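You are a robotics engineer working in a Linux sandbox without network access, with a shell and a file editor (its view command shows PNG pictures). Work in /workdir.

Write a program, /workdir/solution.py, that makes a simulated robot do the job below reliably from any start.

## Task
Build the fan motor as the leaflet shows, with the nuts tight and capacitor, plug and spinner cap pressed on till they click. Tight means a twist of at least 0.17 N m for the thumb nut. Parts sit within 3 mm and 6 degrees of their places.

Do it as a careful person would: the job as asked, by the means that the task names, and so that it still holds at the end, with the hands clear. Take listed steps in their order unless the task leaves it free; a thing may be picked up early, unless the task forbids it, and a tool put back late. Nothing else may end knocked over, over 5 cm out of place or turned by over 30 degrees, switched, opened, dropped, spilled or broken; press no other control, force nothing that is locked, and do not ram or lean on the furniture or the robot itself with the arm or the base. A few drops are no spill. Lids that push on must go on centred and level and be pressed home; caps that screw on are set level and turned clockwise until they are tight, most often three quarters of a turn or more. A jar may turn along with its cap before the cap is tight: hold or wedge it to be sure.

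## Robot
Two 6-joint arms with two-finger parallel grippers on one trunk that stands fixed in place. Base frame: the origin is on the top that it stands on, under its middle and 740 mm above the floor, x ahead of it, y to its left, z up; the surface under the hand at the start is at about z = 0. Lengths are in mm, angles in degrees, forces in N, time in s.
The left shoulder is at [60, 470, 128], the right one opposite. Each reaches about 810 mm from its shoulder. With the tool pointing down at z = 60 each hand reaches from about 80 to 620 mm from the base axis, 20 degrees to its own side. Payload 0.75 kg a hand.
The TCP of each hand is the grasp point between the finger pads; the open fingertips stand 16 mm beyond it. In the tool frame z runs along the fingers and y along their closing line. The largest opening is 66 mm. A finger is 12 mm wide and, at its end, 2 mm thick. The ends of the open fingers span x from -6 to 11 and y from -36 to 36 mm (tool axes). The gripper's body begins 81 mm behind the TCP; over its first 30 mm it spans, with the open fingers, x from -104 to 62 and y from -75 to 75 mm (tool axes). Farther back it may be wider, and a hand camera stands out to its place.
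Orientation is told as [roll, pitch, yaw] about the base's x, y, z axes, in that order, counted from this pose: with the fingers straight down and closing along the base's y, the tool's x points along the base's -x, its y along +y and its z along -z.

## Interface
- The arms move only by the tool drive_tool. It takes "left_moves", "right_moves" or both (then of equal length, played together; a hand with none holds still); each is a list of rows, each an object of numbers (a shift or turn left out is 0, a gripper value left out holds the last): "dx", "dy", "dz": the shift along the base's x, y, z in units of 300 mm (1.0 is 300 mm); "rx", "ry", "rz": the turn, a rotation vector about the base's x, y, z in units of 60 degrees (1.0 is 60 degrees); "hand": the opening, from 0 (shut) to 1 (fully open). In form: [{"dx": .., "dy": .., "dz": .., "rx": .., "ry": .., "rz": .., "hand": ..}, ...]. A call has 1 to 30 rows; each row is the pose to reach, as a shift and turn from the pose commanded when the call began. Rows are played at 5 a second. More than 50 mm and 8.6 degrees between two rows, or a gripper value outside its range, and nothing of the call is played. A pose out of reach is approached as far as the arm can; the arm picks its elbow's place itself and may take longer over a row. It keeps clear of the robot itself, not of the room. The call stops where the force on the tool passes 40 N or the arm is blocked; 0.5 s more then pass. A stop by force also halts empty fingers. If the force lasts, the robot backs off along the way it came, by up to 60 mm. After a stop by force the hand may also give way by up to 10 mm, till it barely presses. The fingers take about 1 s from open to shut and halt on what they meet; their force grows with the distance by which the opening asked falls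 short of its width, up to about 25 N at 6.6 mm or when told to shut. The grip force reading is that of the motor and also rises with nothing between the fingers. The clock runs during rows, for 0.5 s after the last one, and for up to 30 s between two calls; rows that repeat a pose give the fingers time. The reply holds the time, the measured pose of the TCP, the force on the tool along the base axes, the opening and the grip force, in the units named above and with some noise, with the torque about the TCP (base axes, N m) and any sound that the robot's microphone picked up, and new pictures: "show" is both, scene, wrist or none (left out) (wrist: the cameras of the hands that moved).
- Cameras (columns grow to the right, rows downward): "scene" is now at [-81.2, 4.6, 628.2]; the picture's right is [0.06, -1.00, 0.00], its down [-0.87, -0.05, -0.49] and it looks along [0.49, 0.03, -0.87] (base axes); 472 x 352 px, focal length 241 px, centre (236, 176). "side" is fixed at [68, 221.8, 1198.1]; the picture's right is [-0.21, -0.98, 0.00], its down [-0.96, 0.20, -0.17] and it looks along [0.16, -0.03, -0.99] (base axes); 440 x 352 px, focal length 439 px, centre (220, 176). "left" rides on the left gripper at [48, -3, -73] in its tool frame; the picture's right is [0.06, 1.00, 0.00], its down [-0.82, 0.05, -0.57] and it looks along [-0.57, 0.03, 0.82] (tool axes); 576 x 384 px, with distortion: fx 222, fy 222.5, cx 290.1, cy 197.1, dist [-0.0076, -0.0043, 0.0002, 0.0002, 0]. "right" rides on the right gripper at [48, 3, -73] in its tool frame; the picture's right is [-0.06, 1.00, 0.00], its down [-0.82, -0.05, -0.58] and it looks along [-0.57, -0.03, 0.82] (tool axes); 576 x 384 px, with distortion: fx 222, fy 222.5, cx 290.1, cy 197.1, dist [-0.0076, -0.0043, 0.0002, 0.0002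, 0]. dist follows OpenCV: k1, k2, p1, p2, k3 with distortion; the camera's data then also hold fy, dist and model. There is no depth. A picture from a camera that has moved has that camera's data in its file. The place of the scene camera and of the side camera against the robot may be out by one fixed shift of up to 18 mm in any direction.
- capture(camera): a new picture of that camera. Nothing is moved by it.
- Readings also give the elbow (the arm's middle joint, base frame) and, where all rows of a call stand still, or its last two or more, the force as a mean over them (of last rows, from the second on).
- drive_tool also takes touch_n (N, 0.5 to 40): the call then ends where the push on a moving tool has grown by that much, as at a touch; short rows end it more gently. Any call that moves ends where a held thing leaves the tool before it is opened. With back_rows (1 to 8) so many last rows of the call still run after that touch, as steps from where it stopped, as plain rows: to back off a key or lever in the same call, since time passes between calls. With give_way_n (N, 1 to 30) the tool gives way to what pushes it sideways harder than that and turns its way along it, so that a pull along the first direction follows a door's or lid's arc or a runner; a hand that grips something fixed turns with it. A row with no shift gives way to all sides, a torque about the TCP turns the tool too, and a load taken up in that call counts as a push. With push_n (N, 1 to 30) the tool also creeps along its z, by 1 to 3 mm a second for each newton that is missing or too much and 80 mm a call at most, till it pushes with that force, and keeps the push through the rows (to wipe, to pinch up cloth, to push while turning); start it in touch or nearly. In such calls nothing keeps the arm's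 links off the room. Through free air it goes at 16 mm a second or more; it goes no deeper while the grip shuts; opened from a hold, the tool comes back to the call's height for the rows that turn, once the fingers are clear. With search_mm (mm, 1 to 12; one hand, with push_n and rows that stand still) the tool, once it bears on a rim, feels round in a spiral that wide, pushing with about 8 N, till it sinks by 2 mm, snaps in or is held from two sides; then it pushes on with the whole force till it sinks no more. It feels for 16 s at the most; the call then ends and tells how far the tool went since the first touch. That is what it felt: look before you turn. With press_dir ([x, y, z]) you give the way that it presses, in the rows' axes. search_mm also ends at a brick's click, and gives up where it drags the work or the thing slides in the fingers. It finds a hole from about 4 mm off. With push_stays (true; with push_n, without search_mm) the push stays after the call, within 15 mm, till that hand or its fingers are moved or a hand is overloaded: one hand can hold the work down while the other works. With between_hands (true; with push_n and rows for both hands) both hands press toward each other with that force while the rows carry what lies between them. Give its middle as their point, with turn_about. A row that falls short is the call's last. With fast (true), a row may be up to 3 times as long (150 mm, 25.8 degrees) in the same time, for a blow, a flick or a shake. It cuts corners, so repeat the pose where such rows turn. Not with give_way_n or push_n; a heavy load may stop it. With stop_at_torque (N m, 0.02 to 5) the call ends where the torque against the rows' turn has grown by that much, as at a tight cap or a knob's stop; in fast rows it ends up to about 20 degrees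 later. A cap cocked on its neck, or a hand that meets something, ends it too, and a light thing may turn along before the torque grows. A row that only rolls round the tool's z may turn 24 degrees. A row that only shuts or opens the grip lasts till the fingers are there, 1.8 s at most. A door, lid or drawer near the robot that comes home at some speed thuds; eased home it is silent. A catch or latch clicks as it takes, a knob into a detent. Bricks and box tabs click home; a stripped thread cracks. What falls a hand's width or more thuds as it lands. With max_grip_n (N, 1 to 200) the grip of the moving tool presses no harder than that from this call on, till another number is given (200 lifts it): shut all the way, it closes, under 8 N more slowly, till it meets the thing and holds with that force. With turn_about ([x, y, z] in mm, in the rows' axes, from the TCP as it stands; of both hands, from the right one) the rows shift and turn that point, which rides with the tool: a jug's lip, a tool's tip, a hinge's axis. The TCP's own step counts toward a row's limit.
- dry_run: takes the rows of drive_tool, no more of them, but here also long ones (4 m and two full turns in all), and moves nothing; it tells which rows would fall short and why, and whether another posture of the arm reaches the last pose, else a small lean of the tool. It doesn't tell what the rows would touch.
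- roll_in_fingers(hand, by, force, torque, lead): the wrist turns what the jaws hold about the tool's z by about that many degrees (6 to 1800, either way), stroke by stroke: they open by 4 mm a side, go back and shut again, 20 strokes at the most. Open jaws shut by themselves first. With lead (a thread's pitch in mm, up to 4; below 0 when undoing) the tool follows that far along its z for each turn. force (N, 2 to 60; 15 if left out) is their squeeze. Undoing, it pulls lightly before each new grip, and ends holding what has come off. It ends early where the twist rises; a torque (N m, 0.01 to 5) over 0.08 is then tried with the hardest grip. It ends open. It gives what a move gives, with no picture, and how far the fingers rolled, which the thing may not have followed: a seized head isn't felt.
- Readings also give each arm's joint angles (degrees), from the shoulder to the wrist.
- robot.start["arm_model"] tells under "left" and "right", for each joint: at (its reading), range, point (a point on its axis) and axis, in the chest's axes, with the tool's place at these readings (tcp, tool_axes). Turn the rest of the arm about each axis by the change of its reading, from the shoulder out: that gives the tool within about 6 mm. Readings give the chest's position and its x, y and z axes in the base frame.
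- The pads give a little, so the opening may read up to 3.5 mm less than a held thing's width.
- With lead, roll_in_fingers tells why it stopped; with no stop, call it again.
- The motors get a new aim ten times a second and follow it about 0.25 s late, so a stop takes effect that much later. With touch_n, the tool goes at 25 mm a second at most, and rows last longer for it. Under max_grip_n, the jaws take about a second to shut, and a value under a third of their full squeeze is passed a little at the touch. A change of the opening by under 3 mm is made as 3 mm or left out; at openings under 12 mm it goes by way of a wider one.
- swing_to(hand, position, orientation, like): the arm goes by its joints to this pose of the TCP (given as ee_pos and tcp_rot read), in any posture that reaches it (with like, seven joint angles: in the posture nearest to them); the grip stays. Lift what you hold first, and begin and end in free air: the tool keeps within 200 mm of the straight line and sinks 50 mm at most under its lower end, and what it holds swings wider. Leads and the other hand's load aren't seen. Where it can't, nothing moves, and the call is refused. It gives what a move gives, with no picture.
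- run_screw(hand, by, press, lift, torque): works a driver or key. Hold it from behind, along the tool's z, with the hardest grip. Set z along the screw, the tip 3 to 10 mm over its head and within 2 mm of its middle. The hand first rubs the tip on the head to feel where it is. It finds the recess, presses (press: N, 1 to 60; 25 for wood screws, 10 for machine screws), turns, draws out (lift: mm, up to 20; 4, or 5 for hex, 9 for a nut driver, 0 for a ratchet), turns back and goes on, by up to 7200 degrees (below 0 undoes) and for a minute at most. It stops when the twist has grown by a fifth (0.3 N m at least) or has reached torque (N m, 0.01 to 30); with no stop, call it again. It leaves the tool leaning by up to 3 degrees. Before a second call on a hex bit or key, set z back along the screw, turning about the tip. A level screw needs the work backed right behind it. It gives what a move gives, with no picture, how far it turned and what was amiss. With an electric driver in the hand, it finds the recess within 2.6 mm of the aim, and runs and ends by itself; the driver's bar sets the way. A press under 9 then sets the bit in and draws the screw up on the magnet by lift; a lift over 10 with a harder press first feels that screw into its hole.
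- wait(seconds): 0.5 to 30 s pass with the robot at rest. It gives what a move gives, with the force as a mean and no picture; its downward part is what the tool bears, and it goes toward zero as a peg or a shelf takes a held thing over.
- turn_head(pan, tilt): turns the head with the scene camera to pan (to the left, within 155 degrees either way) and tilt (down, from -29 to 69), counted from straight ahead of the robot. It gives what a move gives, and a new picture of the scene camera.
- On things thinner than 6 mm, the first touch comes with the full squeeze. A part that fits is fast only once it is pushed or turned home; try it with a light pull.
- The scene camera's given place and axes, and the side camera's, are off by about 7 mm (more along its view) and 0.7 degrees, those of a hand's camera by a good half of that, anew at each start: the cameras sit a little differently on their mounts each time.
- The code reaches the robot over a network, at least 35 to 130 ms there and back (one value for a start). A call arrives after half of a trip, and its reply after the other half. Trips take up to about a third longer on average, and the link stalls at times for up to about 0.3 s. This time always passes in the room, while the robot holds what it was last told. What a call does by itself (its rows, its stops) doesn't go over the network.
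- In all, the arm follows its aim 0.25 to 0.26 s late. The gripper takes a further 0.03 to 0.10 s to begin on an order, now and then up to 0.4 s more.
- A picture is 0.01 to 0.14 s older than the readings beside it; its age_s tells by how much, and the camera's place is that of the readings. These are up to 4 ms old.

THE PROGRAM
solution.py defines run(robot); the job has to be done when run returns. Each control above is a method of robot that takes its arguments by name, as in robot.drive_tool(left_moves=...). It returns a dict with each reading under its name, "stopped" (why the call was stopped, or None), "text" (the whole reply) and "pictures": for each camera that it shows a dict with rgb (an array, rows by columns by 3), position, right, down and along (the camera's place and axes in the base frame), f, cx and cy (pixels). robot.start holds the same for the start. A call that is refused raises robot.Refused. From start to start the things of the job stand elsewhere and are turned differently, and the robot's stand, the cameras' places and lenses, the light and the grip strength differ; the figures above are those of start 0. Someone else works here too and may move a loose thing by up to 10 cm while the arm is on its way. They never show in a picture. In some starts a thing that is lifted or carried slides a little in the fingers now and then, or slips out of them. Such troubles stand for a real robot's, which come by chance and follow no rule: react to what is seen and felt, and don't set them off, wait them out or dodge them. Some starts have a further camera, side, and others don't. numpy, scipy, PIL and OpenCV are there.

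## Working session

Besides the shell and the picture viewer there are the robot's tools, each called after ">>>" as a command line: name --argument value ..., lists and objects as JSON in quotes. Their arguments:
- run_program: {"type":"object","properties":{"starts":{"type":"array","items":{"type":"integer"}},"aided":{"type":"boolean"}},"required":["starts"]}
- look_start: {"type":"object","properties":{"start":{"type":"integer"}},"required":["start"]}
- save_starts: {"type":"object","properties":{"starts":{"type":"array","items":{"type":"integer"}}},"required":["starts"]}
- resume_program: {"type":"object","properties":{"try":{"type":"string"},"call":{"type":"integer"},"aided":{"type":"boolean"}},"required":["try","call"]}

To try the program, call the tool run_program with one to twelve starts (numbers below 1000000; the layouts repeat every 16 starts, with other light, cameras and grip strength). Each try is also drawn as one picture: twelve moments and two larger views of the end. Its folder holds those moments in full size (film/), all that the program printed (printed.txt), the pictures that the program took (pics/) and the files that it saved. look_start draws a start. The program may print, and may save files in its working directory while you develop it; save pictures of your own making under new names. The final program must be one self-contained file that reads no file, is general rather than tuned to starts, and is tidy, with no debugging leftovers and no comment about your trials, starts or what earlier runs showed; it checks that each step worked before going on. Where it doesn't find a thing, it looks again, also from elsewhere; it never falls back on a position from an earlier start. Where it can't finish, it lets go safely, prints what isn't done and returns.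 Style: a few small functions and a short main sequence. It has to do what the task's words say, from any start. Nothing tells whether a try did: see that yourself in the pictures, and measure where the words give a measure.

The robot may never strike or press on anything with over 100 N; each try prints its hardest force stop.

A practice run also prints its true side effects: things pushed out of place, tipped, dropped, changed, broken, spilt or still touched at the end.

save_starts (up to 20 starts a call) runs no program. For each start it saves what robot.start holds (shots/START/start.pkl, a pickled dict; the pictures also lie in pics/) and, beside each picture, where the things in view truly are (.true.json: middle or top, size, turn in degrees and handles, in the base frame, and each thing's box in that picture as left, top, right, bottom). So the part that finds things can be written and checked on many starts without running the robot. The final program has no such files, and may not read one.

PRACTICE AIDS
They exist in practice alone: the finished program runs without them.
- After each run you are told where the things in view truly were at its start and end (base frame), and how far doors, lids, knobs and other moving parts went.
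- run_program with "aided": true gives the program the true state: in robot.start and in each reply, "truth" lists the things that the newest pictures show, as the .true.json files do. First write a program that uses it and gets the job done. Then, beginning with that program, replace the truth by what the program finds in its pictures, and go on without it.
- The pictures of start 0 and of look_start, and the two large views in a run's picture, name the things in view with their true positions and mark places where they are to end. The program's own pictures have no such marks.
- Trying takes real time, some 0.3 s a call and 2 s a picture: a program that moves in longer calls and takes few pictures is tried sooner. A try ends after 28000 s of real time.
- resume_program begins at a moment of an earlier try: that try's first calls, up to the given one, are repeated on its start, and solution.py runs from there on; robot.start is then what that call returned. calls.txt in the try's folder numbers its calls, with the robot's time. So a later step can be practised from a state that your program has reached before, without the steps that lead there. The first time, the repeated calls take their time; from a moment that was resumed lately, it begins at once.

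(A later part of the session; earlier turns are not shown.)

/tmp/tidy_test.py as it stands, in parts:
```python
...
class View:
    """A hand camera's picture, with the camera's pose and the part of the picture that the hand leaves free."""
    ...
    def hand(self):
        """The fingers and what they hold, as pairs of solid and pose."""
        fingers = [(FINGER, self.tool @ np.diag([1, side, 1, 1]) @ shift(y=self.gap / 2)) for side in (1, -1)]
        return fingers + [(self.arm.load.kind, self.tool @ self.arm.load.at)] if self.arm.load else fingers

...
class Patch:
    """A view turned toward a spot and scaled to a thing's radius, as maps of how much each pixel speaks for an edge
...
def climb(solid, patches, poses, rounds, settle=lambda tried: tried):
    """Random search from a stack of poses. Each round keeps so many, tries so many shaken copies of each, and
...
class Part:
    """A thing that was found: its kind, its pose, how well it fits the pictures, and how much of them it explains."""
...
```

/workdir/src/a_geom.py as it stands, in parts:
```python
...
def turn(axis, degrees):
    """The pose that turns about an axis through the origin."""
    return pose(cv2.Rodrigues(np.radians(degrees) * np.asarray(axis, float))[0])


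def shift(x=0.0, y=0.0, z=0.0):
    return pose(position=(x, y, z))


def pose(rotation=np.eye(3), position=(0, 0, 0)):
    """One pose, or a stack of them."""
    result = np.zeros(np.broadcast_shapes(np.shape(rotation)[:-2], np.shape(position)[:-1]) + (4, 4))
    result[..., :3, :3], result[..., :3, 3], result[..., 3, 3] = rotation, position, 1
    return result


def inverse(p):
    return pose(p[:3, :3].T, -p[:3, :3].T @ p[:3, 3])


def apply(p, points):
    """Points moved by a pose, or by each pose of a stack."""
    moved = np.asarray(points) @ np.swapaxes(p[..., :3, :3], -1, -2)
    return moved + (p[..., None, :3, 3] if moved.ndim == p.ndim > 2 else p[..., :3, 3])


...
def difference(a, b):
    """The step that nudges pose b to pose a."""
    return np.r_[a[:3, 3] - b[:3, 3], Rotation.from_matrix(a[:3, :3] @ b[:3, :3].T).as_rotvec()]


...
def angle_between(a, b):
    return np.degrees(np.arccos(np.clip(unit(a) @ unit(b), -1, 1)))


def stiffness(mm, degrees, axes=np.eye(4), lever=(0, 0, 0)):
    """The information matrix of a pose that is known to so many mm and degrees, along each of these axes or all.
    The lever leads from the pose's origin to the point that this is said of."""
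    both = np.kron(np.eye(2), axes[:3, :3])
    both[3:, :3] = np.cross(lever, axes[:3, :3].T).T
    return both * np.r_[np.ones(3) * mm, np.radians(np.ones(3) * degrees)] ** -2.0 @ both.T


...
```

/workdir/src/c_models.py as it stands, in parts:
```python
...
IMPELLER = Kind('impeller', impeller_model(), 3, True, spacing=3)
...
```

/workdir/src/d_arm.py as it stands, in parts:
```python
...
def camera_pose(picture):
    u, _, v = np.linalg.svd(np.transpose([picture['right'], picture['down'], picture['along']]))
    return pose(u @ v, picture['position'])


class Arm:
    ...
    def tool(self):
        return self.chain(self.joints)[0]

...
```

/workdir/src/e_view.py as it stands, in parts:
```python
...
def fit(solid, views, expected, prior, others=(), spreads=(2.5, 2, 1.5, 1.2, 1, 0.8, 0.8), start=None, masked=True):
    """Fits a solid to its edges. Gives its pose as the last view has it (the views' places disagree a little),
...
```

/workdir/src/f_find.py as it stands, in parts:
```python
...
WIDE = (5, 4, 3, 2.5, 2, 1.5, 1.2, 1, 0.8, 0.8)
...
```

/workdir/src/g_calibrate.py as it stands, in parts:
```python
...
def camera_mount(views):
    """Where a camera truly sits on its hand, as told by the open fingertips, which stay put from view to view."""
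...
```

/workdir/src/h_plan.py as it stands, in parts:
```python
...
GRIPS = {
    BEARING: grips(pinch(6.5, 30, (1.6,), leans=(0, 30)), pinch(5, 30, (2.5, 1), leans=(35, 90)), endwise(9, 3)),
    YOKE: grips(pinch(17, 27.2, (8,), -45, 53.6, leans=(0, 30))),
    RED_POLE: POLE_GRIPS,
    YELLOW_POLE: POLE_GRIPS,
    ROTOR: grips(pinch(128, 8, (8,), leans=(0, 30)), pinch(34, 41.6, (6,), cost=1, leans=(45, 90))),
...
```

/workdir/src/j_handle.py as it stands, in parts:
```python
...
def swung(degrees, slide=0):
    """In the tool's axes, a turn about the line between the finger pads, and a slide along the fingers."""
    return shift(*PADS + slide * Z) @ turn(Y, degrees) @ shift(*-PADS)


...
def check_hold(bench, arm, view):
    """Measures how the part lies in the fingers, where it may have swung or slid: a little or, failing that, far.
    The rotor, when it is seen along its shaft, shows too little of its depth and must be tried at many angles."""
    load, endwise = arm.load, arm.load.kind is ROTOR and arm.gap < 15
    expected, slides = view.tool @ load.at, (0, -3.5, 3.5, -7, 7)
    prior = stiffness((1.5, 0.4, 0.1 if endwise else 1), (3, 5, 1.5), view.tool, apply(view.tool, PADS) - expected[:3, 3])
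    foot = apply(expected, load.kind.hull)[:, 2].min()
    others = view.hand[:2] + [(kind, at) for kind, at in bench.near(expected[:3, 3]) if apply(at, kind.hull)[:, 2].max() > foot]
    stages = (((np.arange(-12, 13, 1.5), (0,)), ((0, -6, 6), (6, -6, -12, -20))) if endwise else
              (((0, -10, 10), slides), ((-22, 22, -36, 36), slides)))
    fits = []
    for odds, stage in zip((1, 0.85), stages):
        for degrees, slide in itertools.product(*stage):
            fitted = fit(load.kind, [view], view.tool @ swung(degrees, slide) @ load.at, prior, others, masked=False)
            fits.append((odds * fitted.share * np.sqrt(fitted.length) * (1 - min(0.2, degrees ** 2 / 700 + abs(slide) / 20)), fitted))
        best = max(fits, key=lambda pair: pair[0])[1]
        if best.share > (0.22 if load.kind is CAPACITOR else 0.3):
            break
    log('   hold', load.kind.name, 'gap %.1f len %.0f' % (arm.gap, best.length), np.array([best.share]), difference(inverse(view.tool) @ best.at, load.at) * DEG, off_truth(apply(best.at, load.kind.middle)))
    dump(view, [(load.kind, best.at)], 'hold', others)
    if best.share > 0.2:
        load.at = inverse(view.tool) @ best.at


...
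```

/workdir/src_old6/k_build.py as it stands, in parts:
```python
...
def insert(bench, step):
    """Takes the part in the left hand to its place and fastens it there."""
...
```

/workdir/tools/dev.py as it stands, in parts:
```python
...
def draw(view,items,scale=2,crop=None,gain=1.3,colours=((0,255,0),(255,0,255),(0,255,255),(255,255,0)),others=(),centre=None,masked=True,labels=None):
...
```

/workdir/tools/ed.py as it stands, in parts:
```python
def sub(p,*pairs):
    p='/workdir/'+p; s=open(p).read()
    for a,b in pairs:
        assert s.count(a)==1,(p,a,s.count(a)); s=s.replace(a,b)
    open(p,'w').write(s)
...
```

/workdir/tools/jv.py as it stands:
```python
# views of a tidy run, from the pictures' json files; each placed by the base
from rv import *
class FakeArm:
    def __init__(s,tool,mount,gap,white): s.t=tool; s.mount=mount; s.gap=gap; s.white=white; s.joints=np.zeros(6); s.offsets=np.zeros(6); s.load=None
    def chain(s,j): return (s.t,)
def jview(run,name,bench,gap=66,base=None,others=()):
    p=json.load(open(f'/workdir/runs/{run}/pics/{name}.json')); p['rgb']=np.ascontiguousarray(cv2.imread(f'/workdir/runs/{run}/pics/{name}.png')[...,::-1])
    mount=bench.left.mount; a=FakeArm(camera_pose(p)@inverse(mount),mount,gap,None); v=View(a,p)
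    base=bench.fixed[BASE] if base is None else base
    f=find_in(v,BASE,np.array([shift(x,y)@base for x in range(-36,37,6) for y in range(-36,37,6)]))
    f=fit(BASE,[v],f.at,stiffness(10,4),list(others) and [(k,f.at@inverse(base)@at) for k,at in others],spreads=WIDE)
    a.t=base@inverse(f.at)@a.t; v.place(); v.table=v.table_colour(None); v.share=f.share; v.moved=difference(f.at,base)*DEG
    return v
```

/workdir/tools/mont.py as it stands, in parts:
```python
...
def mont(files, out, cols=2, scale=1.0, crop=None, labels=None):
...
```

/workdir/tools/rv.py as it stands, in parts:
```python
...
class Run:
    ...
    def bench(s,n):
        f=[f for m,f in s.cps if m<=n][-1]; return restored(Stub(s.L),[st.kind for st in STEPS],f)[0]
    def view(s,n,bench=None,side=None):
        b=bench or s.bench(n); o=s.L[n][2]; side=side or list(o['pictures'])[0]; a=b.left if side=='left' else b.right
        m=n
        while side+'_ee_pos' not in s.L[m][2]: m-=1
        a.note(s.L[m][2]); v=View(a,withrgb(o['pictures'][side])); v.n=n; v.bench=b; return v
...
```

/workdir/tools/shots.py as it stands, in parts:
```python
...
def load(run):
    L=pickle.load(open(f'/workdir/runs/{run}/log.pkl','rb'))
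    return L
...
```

View /workdir/view/m.png

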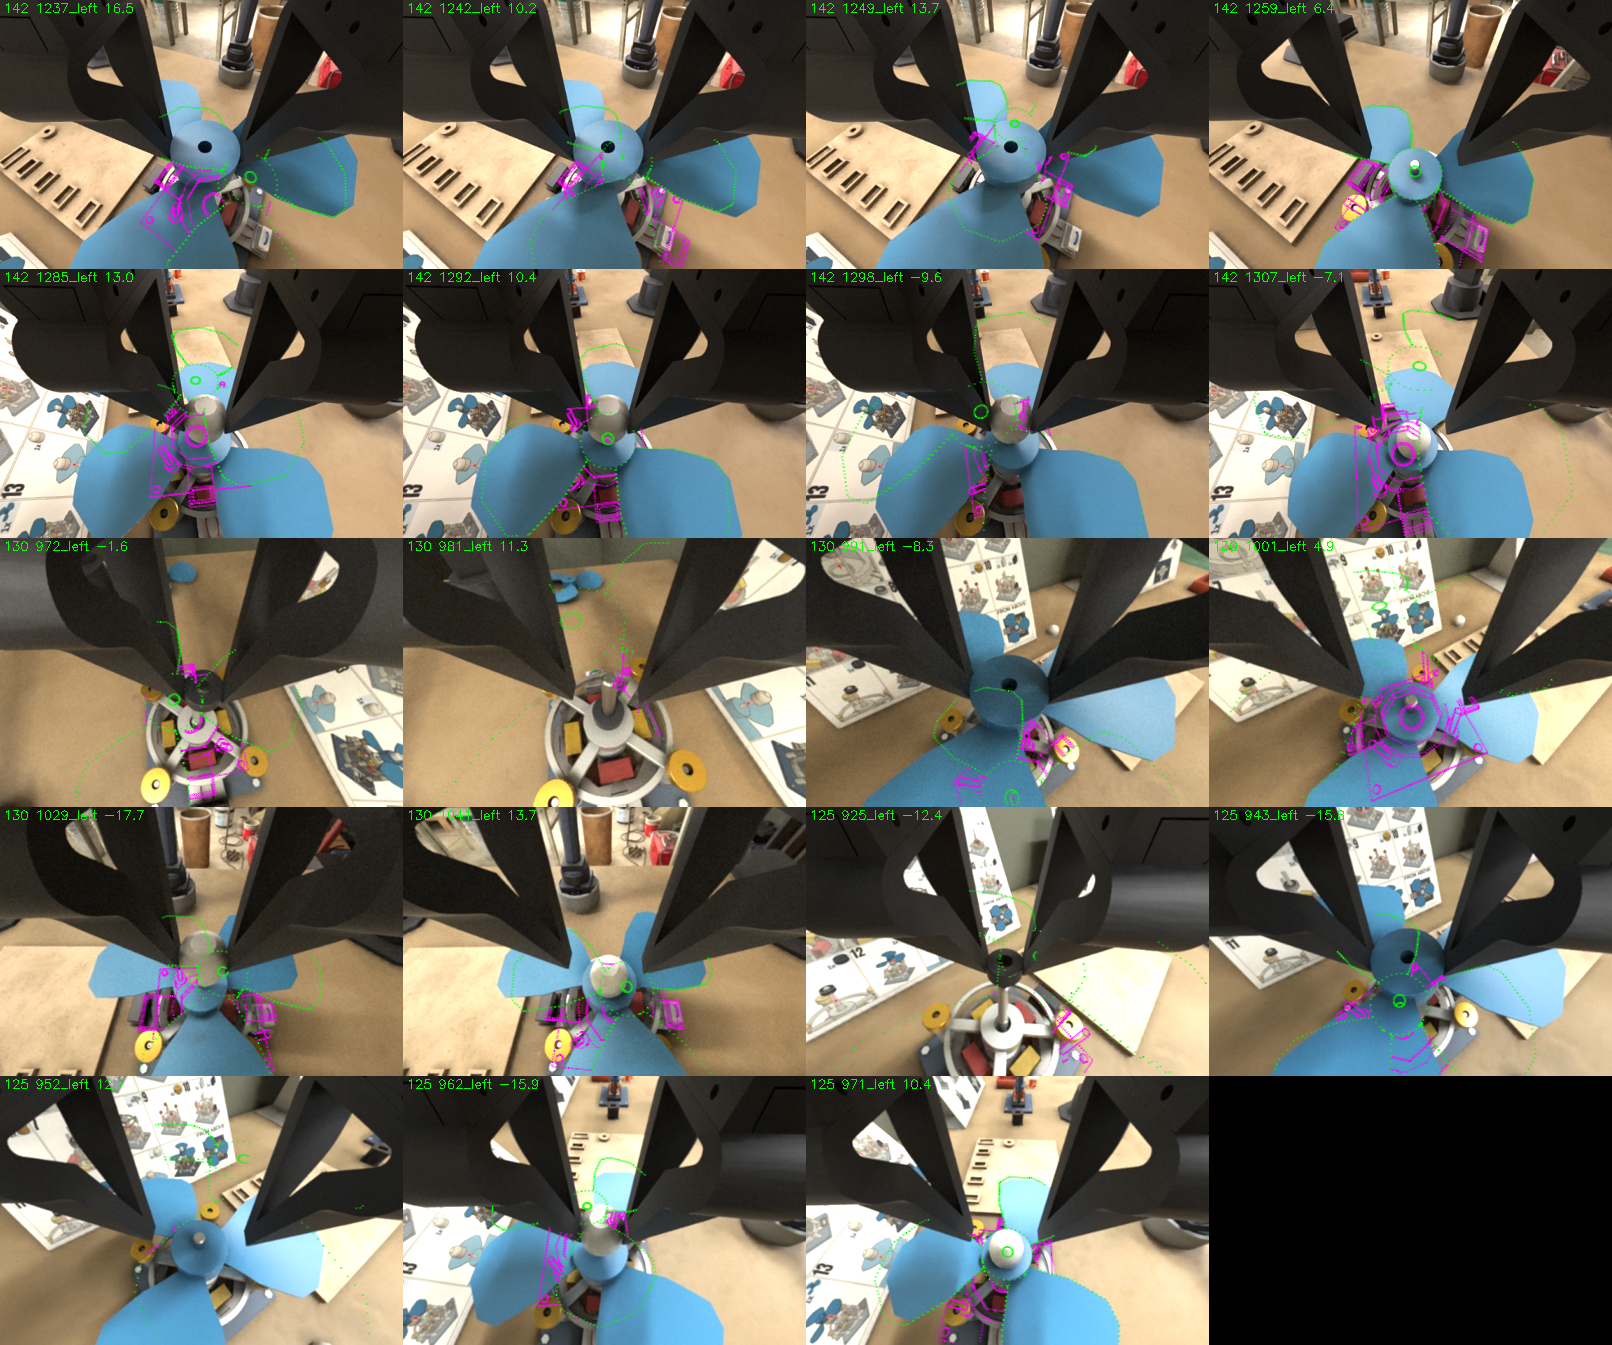

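```bash
cd /workdir; cat > tools/timp3.py <<'E'
from jv import *
R=Run('024_start126'); b=R.bench(1100); mount=b.left.mount
for s,names in ((142,(1235,1237,1242,1249,1259)),(130,(989,991,1001)),(125,(940,943,952))):
    for nm in names:
        f=f'/workdir/runs/025_start{s}/pics/{nm}_left'; p=json.load(open(f+'.json')); p['rgb']=np.ascontiguousarray(cv2.imread(f+'.png')[...,::-1])
        v=View(FakeArm(camera_pose(p)@inverse(mount),mount,41,None),p); last=nm==names[-1]
        g=GRIPS[IMPELLER]; holds=g.holds[g.leans==0]
        res=[(fit(IMPELLER,[v],v.tool@shift(z=36*last)@inverse(h)@turn(Z,a),stiffness(4,(4,4,3)),v.hand[:2],spreads=WIDE,masked=False),h) for h in holds for a in range(-16,17,4)]
        best,h=max(res,key=lambda x:x[0].share)
        print(s,nm,'released' if last else 'held','%.2f'%best.share,'spin in hand %.1f'%(difference(h@inverse(v.tool)@best.at,np.eye(4))*DEG)[5],'as read in room %.1f'%(np.degrees(np.arctan2(best.at[1,0],best.at[0,0]))%120),flush=True)
E
time python3 tools/timp3.py
```

```text
142 1235 held 0.14 spin in hand 2.8 as read in room 113.4
142 1237 held 0.11 spin in hand 12.4 as read in room 11.1
142 1242 held 0.11 spin in hand 12.5 as read in room 11.5
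142 1249 held 0.11 spin in hand 12.2 as read in room 10.8
142 1259 released 0.11 spin in hand 6.5 as read in room 5.3
130 989 held 0.12 spin in hand 7.4 as read in room 14.4
130 991 held 0.13 spin in hand 5.5 as read in room 3.0
130 1001 released 0.20 spin in hand 10.4 as read in room 8.2
125 940 held 0.29 spin in hand 9.4 as read in room 99.6
125 943 held 0.25 spin in hand 6.9 as read in room 1.1
125 952 released 0.42 spin in hand 7.7 as read in room 2.4
real	0m9.682s
user	0m9.534s
sys	0m0.136s
```

```bash
cd /workdir; cat > tools/timp3.py <<'E'
from jv import *
R=Run('024_start126'); b=R.bench(1100); mount=b.left.mount; ims=[]; labs=[]
for s,names in (('024_start126',None),('025_start142',(1235,1237,1249,1259)),('025_start130',(989,991,1001)),('025_start125',(940,943,952))):
    if names is None: names=[int(os.path.basename(R.L[n][2]['pictures']['left']['file']).split('_')[0]) for n in (1191,1200)]
    for nm in names:
        f=f'/workdir/runs/{s}/pics/{nm}_left'; p=json.load(open(f+'.json')); p['rgb']=np.ascontiguousarray(cv2.imread(f+'.png')[...,::-1])
        v=View(FakeArm(camera_pose(p)@inverse(mount),mount,41,None),p); last=nm==names[-1]
        g=GRIPS[IMPELLER]; holds=g.holds[g.leans<16]
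        res=[(fit(IMPELLER,[v],v.tool@shift(z=36*last+dz)@inverse(h)@turn(Z,a),stiffness(4,(4,4,3)),v.hand[:2],spreads=WIDE,masked=False),h) for h in holds for a in range(-12,13,6) for dz in (0,)]
        best,h=max(res,key=lambda x:x[0].share)
        d=difference(h@inverse(v.tool)@best.at,np.eye(4))*DEG
        print(s,nm,'released' if last else 'held','%.2f'%best.share,d,'in room %.1f'%(np.degrees(np.arctan2(best.at[1,0],best.at[0,0]))%120),flush=True)
        ims.append(draw(v,[(IMPELLER,best.at)],0.7,masked=False)); labs.append(f'{s} {nm} {d[5]:.1f}')
mont(ims,'view/m.png',4,labels=labs)
E
time python3 tools/timp3.py
```

```text
024_start126 1259 held 0.51 [ 0.31 -3.49  1.22 -7.63  0.44  2.24] in room 0.4
024_start126 1268 released 0.54 [ -0.09   6.22 -31.9    6.44  -0.78   5.31] in room 2.6
025_start142 1235 held 0.15 [ 2.52 -2.85 -2.47 -6.24  3.41 11.31] in room 1.9
025_start142 1237 held 0.11 [ 1.26 -2.18  1.54 -0.3   3.66 12.39] in room 11.1
025_start142 1249 held 0.11 [ 1.85 -1.69  0.82 -0.13  3.35 12.21] in room 10.8
025_start142 1259 released 0.11 [  1.97  -0.54 -37.54  -1.78  -1.85   5.83] in room 4.7
025_start130 989 held 0.11 [ 2.43  2.37 -0.36  1.48 -2.02 -0.45] in room 6.3
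025_start130 991 held 0.16 [ 2.06 -2.48 -1.31 -3.13  4.41 10.97] in room 9.2
025_start130 1001 released 0.20 [  2.02  -7.37 -37.45  -2.35   4.33  10.3 ] in room 8.3
025_start125 940 held 0.29 [ 3.33 -4.71  1.78  0.84  2.34  9.37] in room 99.6
025_start125 943 held 0.23 [ 3.03 -3.33 -0.44  1.65  1.21  9.04] in room 3.4
025_start125 952 released 0.42 [  5.66  -4.3  -28.73  -0.75  -1.49   7.66] in room 2.4
real	0m21.402s
user	0m21.322s
sys	0m0.076s
```

View /workdir/view/m.png

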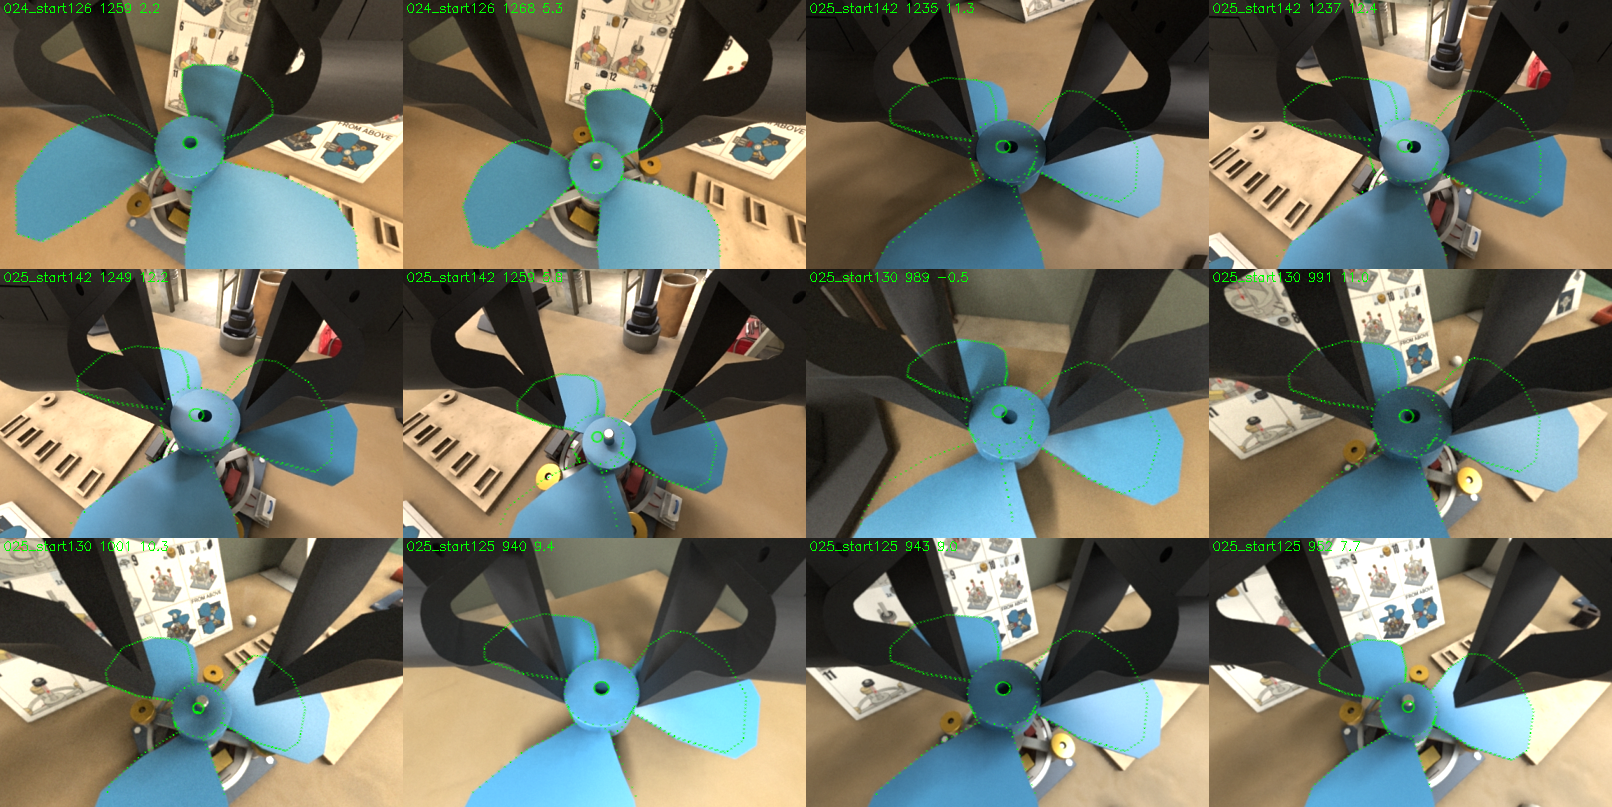

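```bash
cd /workdir; cat > tools/timp3.py <<'E'
from jv import *
R=Run('024_start126'); b=R.bench(1100); mount=b.left.mount; ims=[]; labs=[]
for s,names in (('025_start142',(1235,1237,1249)),('025_start130',(989,991)),('025_start125',(940,943))):
    for nm in names:
        f=f'/workdir/runs/{s}/pics/{nm}_left'; p=json.load(open(f+'.json')); p['rgb']=np.ascontiguousarray(cv2.imread(f+'.png')[...,::-1])
        v=View(FakeArm(camera_pose(p)@inverse(mount),mount,41,b.left.white),p)
        g=GRIPS[IMPELLER]; h=g.holds[g.leans==0]; res=[]
        for h in g.holds[g.leans==0]:
            e=v.tool@inverse(h); patch=Patch(v,apply(e,IMPELLER.middle),IMPELLER.radius+5,[])
            for a in (0,10,20):
                at=climb(IMPELLER,[patch],(e@turn(Z,a))[None],[(1,900,4,8),(8,100,2.5,4),(4,100,1.2,2)])[0]
                res.append((fit(IMPELLER,[v],at,stiffness(6,6),v.hand[:2],spreads=WIDE,masked=False),h))
        best,h=max(res,key=lambda x:x[0].share)
        d=difference(h@inverse(v.tool)@best.at,np.eye(4))*DEG
        print(s,nm,'%.2f'%best.share,d,'in tool',difference(inverse(v.tool)@best.at,inverse(h))*DEG,'in room %.1f tilt %.1f'%(np.degrees(np.arctan2(best.at[1,0],best.at[0,0]))%120,angle_between(best.at[:3,2],Z)),flush=True)
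        ims.append(draw(v,[(IMPELLER,best.at)],0.7,masked=False)); labs.append(f'{s} {nm} {d[5]:.1f}')
mont(ims,'view/m.png',4,labels=labs)
E
time python3 tools/timp3.py
```

```text
025_start142 1235 0.11 [ 2.84  0.43 -2.26  1.04 -1.34  9.71] in tool [-0.67 -2.79  2.26  1.25 -1.16 -9.71] in room 0.2 tilt 1.8
025_start142 1237 0.08 [ 1.69  1.58 -3.37 -2.48 -1.58 -0.09] in tool [-1.72 -1.55  3.37  1.79  2.33  0.09] in room 118.9 tilt 5.4
025_start142 1249 0.07 [ 1.    0.53 -0.94 -0.43 -0.67  8.41] in tool [-0.62 -0.95  0.94  0.7   0.37 -8.41] in room 7.2 tilt 3.9
025_start130 989 0.14 [ 2.8   1.19  0.7   1.38 -1.47  0.07] in tool [-1.43 -2.69 -0.7   1.34 -1.5  -0.07] in room 6.9 tilt 5.5
025_start130 991 0.12 [ 2.86  0.71 -1.78  4.59  0.9   9.98] in tool [-0.96 -2.79  1.78 -1.3  -4.49 -9.98] in room 7.7 tilt 9.3
025_start125 940 0.53 [ 4.89 -5.97  3.58  0.35 -0.73  7.44] in tool [ 5.53 -5.39 -3.58  0.7  -0.41 -7.44] in room 97.7 tilt 1.1
025_start125 943 0.41 [ 4.91 -5.66  3.15  0.23 -0.97  7.46] in tool [ 5.21 -5.38 -3.15  0.95 -0.31 -7.46] in room 1.7 tilt 2.4
real	0m3.424s
user	0m3.229s
sys	0m0.193s
```

View /workdir/view/m.png

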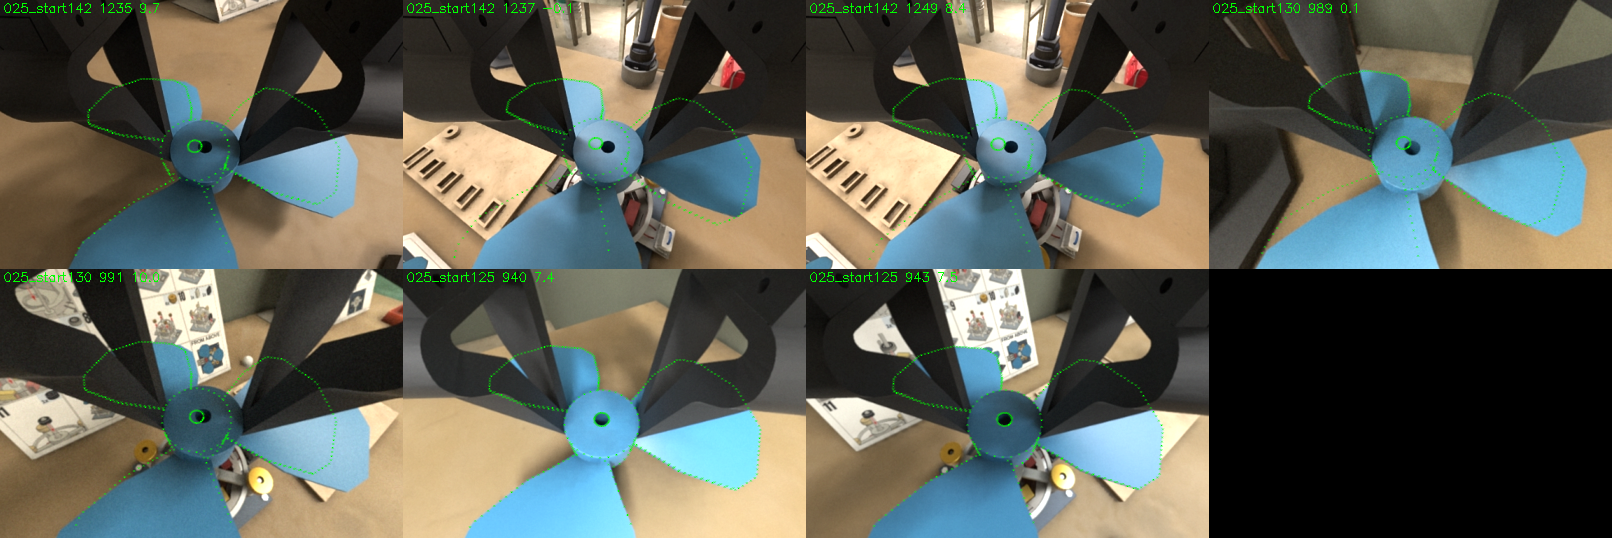

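```bash
cd /workdir; cat tools/ed.py; python3 - <<'E'
import sys; sys.path.insert(0,'tools'); import ed
ed.sub('src/j_handle.py',
('''    The rotor, when it is seen along its shaft, shows too little of its depth and must be tried at many angles."""''',
 '''    The rotor, when it is seen along its shaft, shows too little of its depth and must be tried at many angles.
    The impeller may also have turned on its round hub."""'''),
('''    expected, slides = view.tool @ load.at, (0, -3.5, 3.5, -7, 7)
''','''    expected, slides = view.tool @ load.at, (0, -3.5, 3.5, -7, 7)
    spins = range(-12, 13, 3) if load.kind is IMPELLER else (0,)
'''),
('''        for degrees, slide in itertools.product(*stage):
            fitted = fit(load.kind, [view], view.tool @ swung(degrees, slide) @ load.at, prior, others, masked=False)
''','''        for degrees, slide, spin in itertools.product(*stage, spins):
            fitted = fit(load.kind, [view], view.tool @ swung(degrees, slide) @ load.at @ turn(Z, spin), prior, others, masked=False)
'''))
E
cat > tools/timp4.py <<'E'
from jv import *
ims=[]; labs=[]
nominal=pose(np.transpose([[0.06,1,0],[-0.82,0.05,-0.57],[-0.57,0.03,0.82]]),[48,-3,-73]); u,_,w=np.linalg.svd(nominal[:3,:3]); nominal[:3,:3]=u@w
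def load(s,nm,mount,gap):
    f=f'/workdir/runs/{s}/pics/{nm}_left'; p=json.load(open(f+'.json')); p['rgb']=np.ascontiguousarray(cv2.imread(f+'.png')[...,::-1])
    return View(FakeArm(camera_pose(p)@inverse(nominal),mount,gap,None),p)
class B:
    def near(s,*a,**k): return []
for s,names in (('025_start142',(1235,1237,1249)),('025_start130',(989,991)),('025_start125',(940,943))):
    first=sorted(int(os.path.basename(f).split('_')[0]) for f in glob.glob(f'/workdir/runs/{s}/pics/*_left.png'))[1:11]
    mount=camera_mount([load(s,n,nominal,66.1) for n in first]); print(s,mount[:3,3])
    g=GRIPS[IMPELLER]; h=g.holds[g.leans==0]
    h=[x for x in h]; best=None
    for k,hold in enumerate(h):
        at=inverse(hold)
        for nm in names:
            v=load(s,nm,mount,40.5); v.arm.load=Part(IMPELLER,at); t=time.time()
            check_hold(B(),v.arm,v); at=v.arm.load.at
            print('      ',k,nm,'in room %.1f'%(np.degrees(np.arctan2((v.tool@at)[1,0],(v.tool@at)[0,0]))%120),'%.1fs'%(time.time()-t))
        ims.append(draw(v,[(IMPELLER,v.tool@at)],0.7,masked=False)); labs.append(f'{s} {nm} {k}')
mont(ims,'view/m.png',2,labels=labs)
E
time python3 tools/timp4.py
```

```text
def sub(p,*pairs):
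    p='/workdir/'+p; s=open(p).read()
    for a,b in pairs:
        assert s.count(a)==1,(p,a,s.count(a)); s=s.replace(a,b)
    open(p,'w').write(s)
def cut(p,a,b,new):
    p='/workdir/'+p; s=open(p).read(); assert s.count(a)==1,(p,a,s.count(a)); i=s.index(a); j=s.index(b,i+1) if b else len(s)
    open(p,'w').write(s[:i]+new+s[j:])
Traceback (most recent call last):
  File "/workdir/tools/timp4.py", line 11, in <module>
    mount=camera_mount([load(s,n,nominal,66.1) for n in first]); print(s,mount[:3,3])
                        ~~~~^^^^^^^^^^^^^^^^^^
  File "/workdir/tools/timp4.py", line 5, in load
    f=f'/workdir/runs/{s}/pics/{nm}_left'; p=json.load(open(f+'.json')); p['rgb']=np.ascontiguousarray(cv2.imread(f+'.png')[...,::-1])
                                                       ~~~~^^^^^^^^^^^
FileNotFoundError: [Errno 2] No such file or directory: '/workdir/runs/025_start142/pics/18_left.json'

real	0m0.961s
user	0m0.912s
sys	0m0.048s
```

View /workdir/view/m.png

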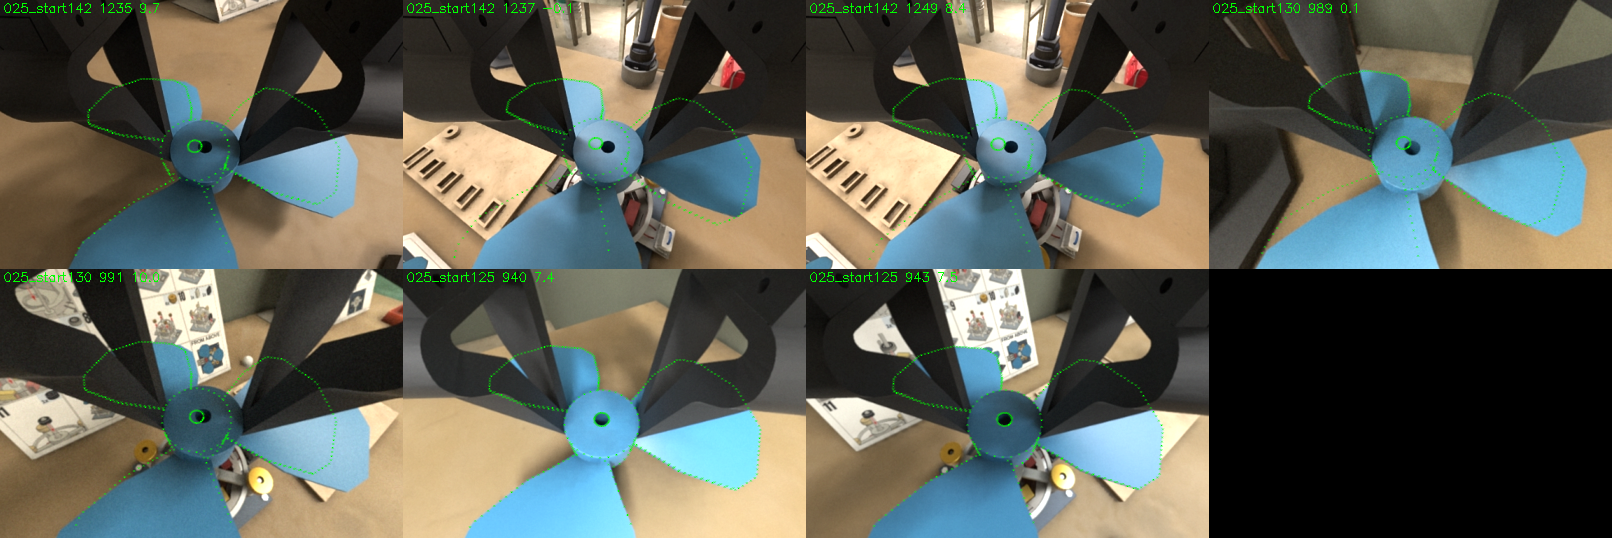

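```bash
cd /workdir; sed -i 's/{nm}_left/{nm:03d}_left/' tools/timp4.py; time python3 tools/timp4.py
```

```text
025_start142 [ 47.65   0.92 -76.66]
   hold impeller gap 40.5 len 1438 [0.16] [-1.08 -0.19 -1.03  0.97  0.89 12.44] 
       0 1235 in room 50.4 5.6s
   hold impeller gap 40.5 len 1570 [0.15] [-0.75 -0.51 -1.48  1.61  0.93  2.53] 
       0 1237 in room 58.8 6.4s
   hold impeller gap 40.5 len 1573 [0.15] [-0.73 -0.23 -1.51  0.92  0.97  2.39] 
       0 1249 in room 58.7 5.7s
   hold impeller gap 40.5 len 1347 [0.47] [-0.47 -0.39 -1.71  1.18  1.47 -6.03] 
       1 1235 in room 116.4 2.6s
   hold impeller gap 40.5 len 1348 [0.4] [ 0.1   0.09 -0.05 -0.2  -0.03 -0.03] 
       1 1237 in room 4.9 2.5s
   hold impeller gap 40.5 len 1347 [0.4] [ 0.01  0.01  0.01 -0.03 -0.04 -0.1 ] 
       1 1249 in room 4.9 2.3s
025_start130 [ 42.33   0.02 -65.3 ]
   hold impeller gap 40.5 len 1683 [0.18] [ 0.49  0.13 -1.16  0.28  0.5  -8.47] 
       0 989 in room 66.8 6.2s
   hold impeller gap 40.5 len 1695 [0.16] [-0.75  0.2  -0.13  0.28  0.66 -3.45] 
       0 991 in room 57.6 6.1s
   hold impeller gap 40.5 len 1511 [0.47] [ 0.35  0.27 -0.87 -0.08  0.41 -3.66] 
       1 989 in room 10.5 2.2s
   hold impeller gap 40.5 len 1467 [0.42] [-0.53 -0.05  0.33  0.13  0.68 -3.91] 
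       1 991 in room 5.2 2.1s
025_start125 [ 43.39  -2.58 -73.28]
   hold impeller gap 40.5 len 1699 [0.2] [-1.   -0.04 -2.46  0.48 -0.66 -3.44] 
       0 940 in room 33.6 5.5s
   hold impeller gap 40.5 len 1755 [0.16] [ 0.1  -0.11  0.42  0.57  1.15 -2.5 ] 
       0 943 in room 57.6 5.4s
   hold impeller gap 40.5 len 1373 [0.57] [-0.8  -0.13 -2.22  0.66  0.15 -7.5 ] 
       1 940 in room 97.7 2.2s
   hold impeller gap 40.5 len 1370 [0.45] [-0.14 -0.01  0.2   0.18  0.18 -0.03] 
       1 943 in room 1.7 2.1s
real	1m6.644s
user	1m6.311s
sys	0m0.312s
```

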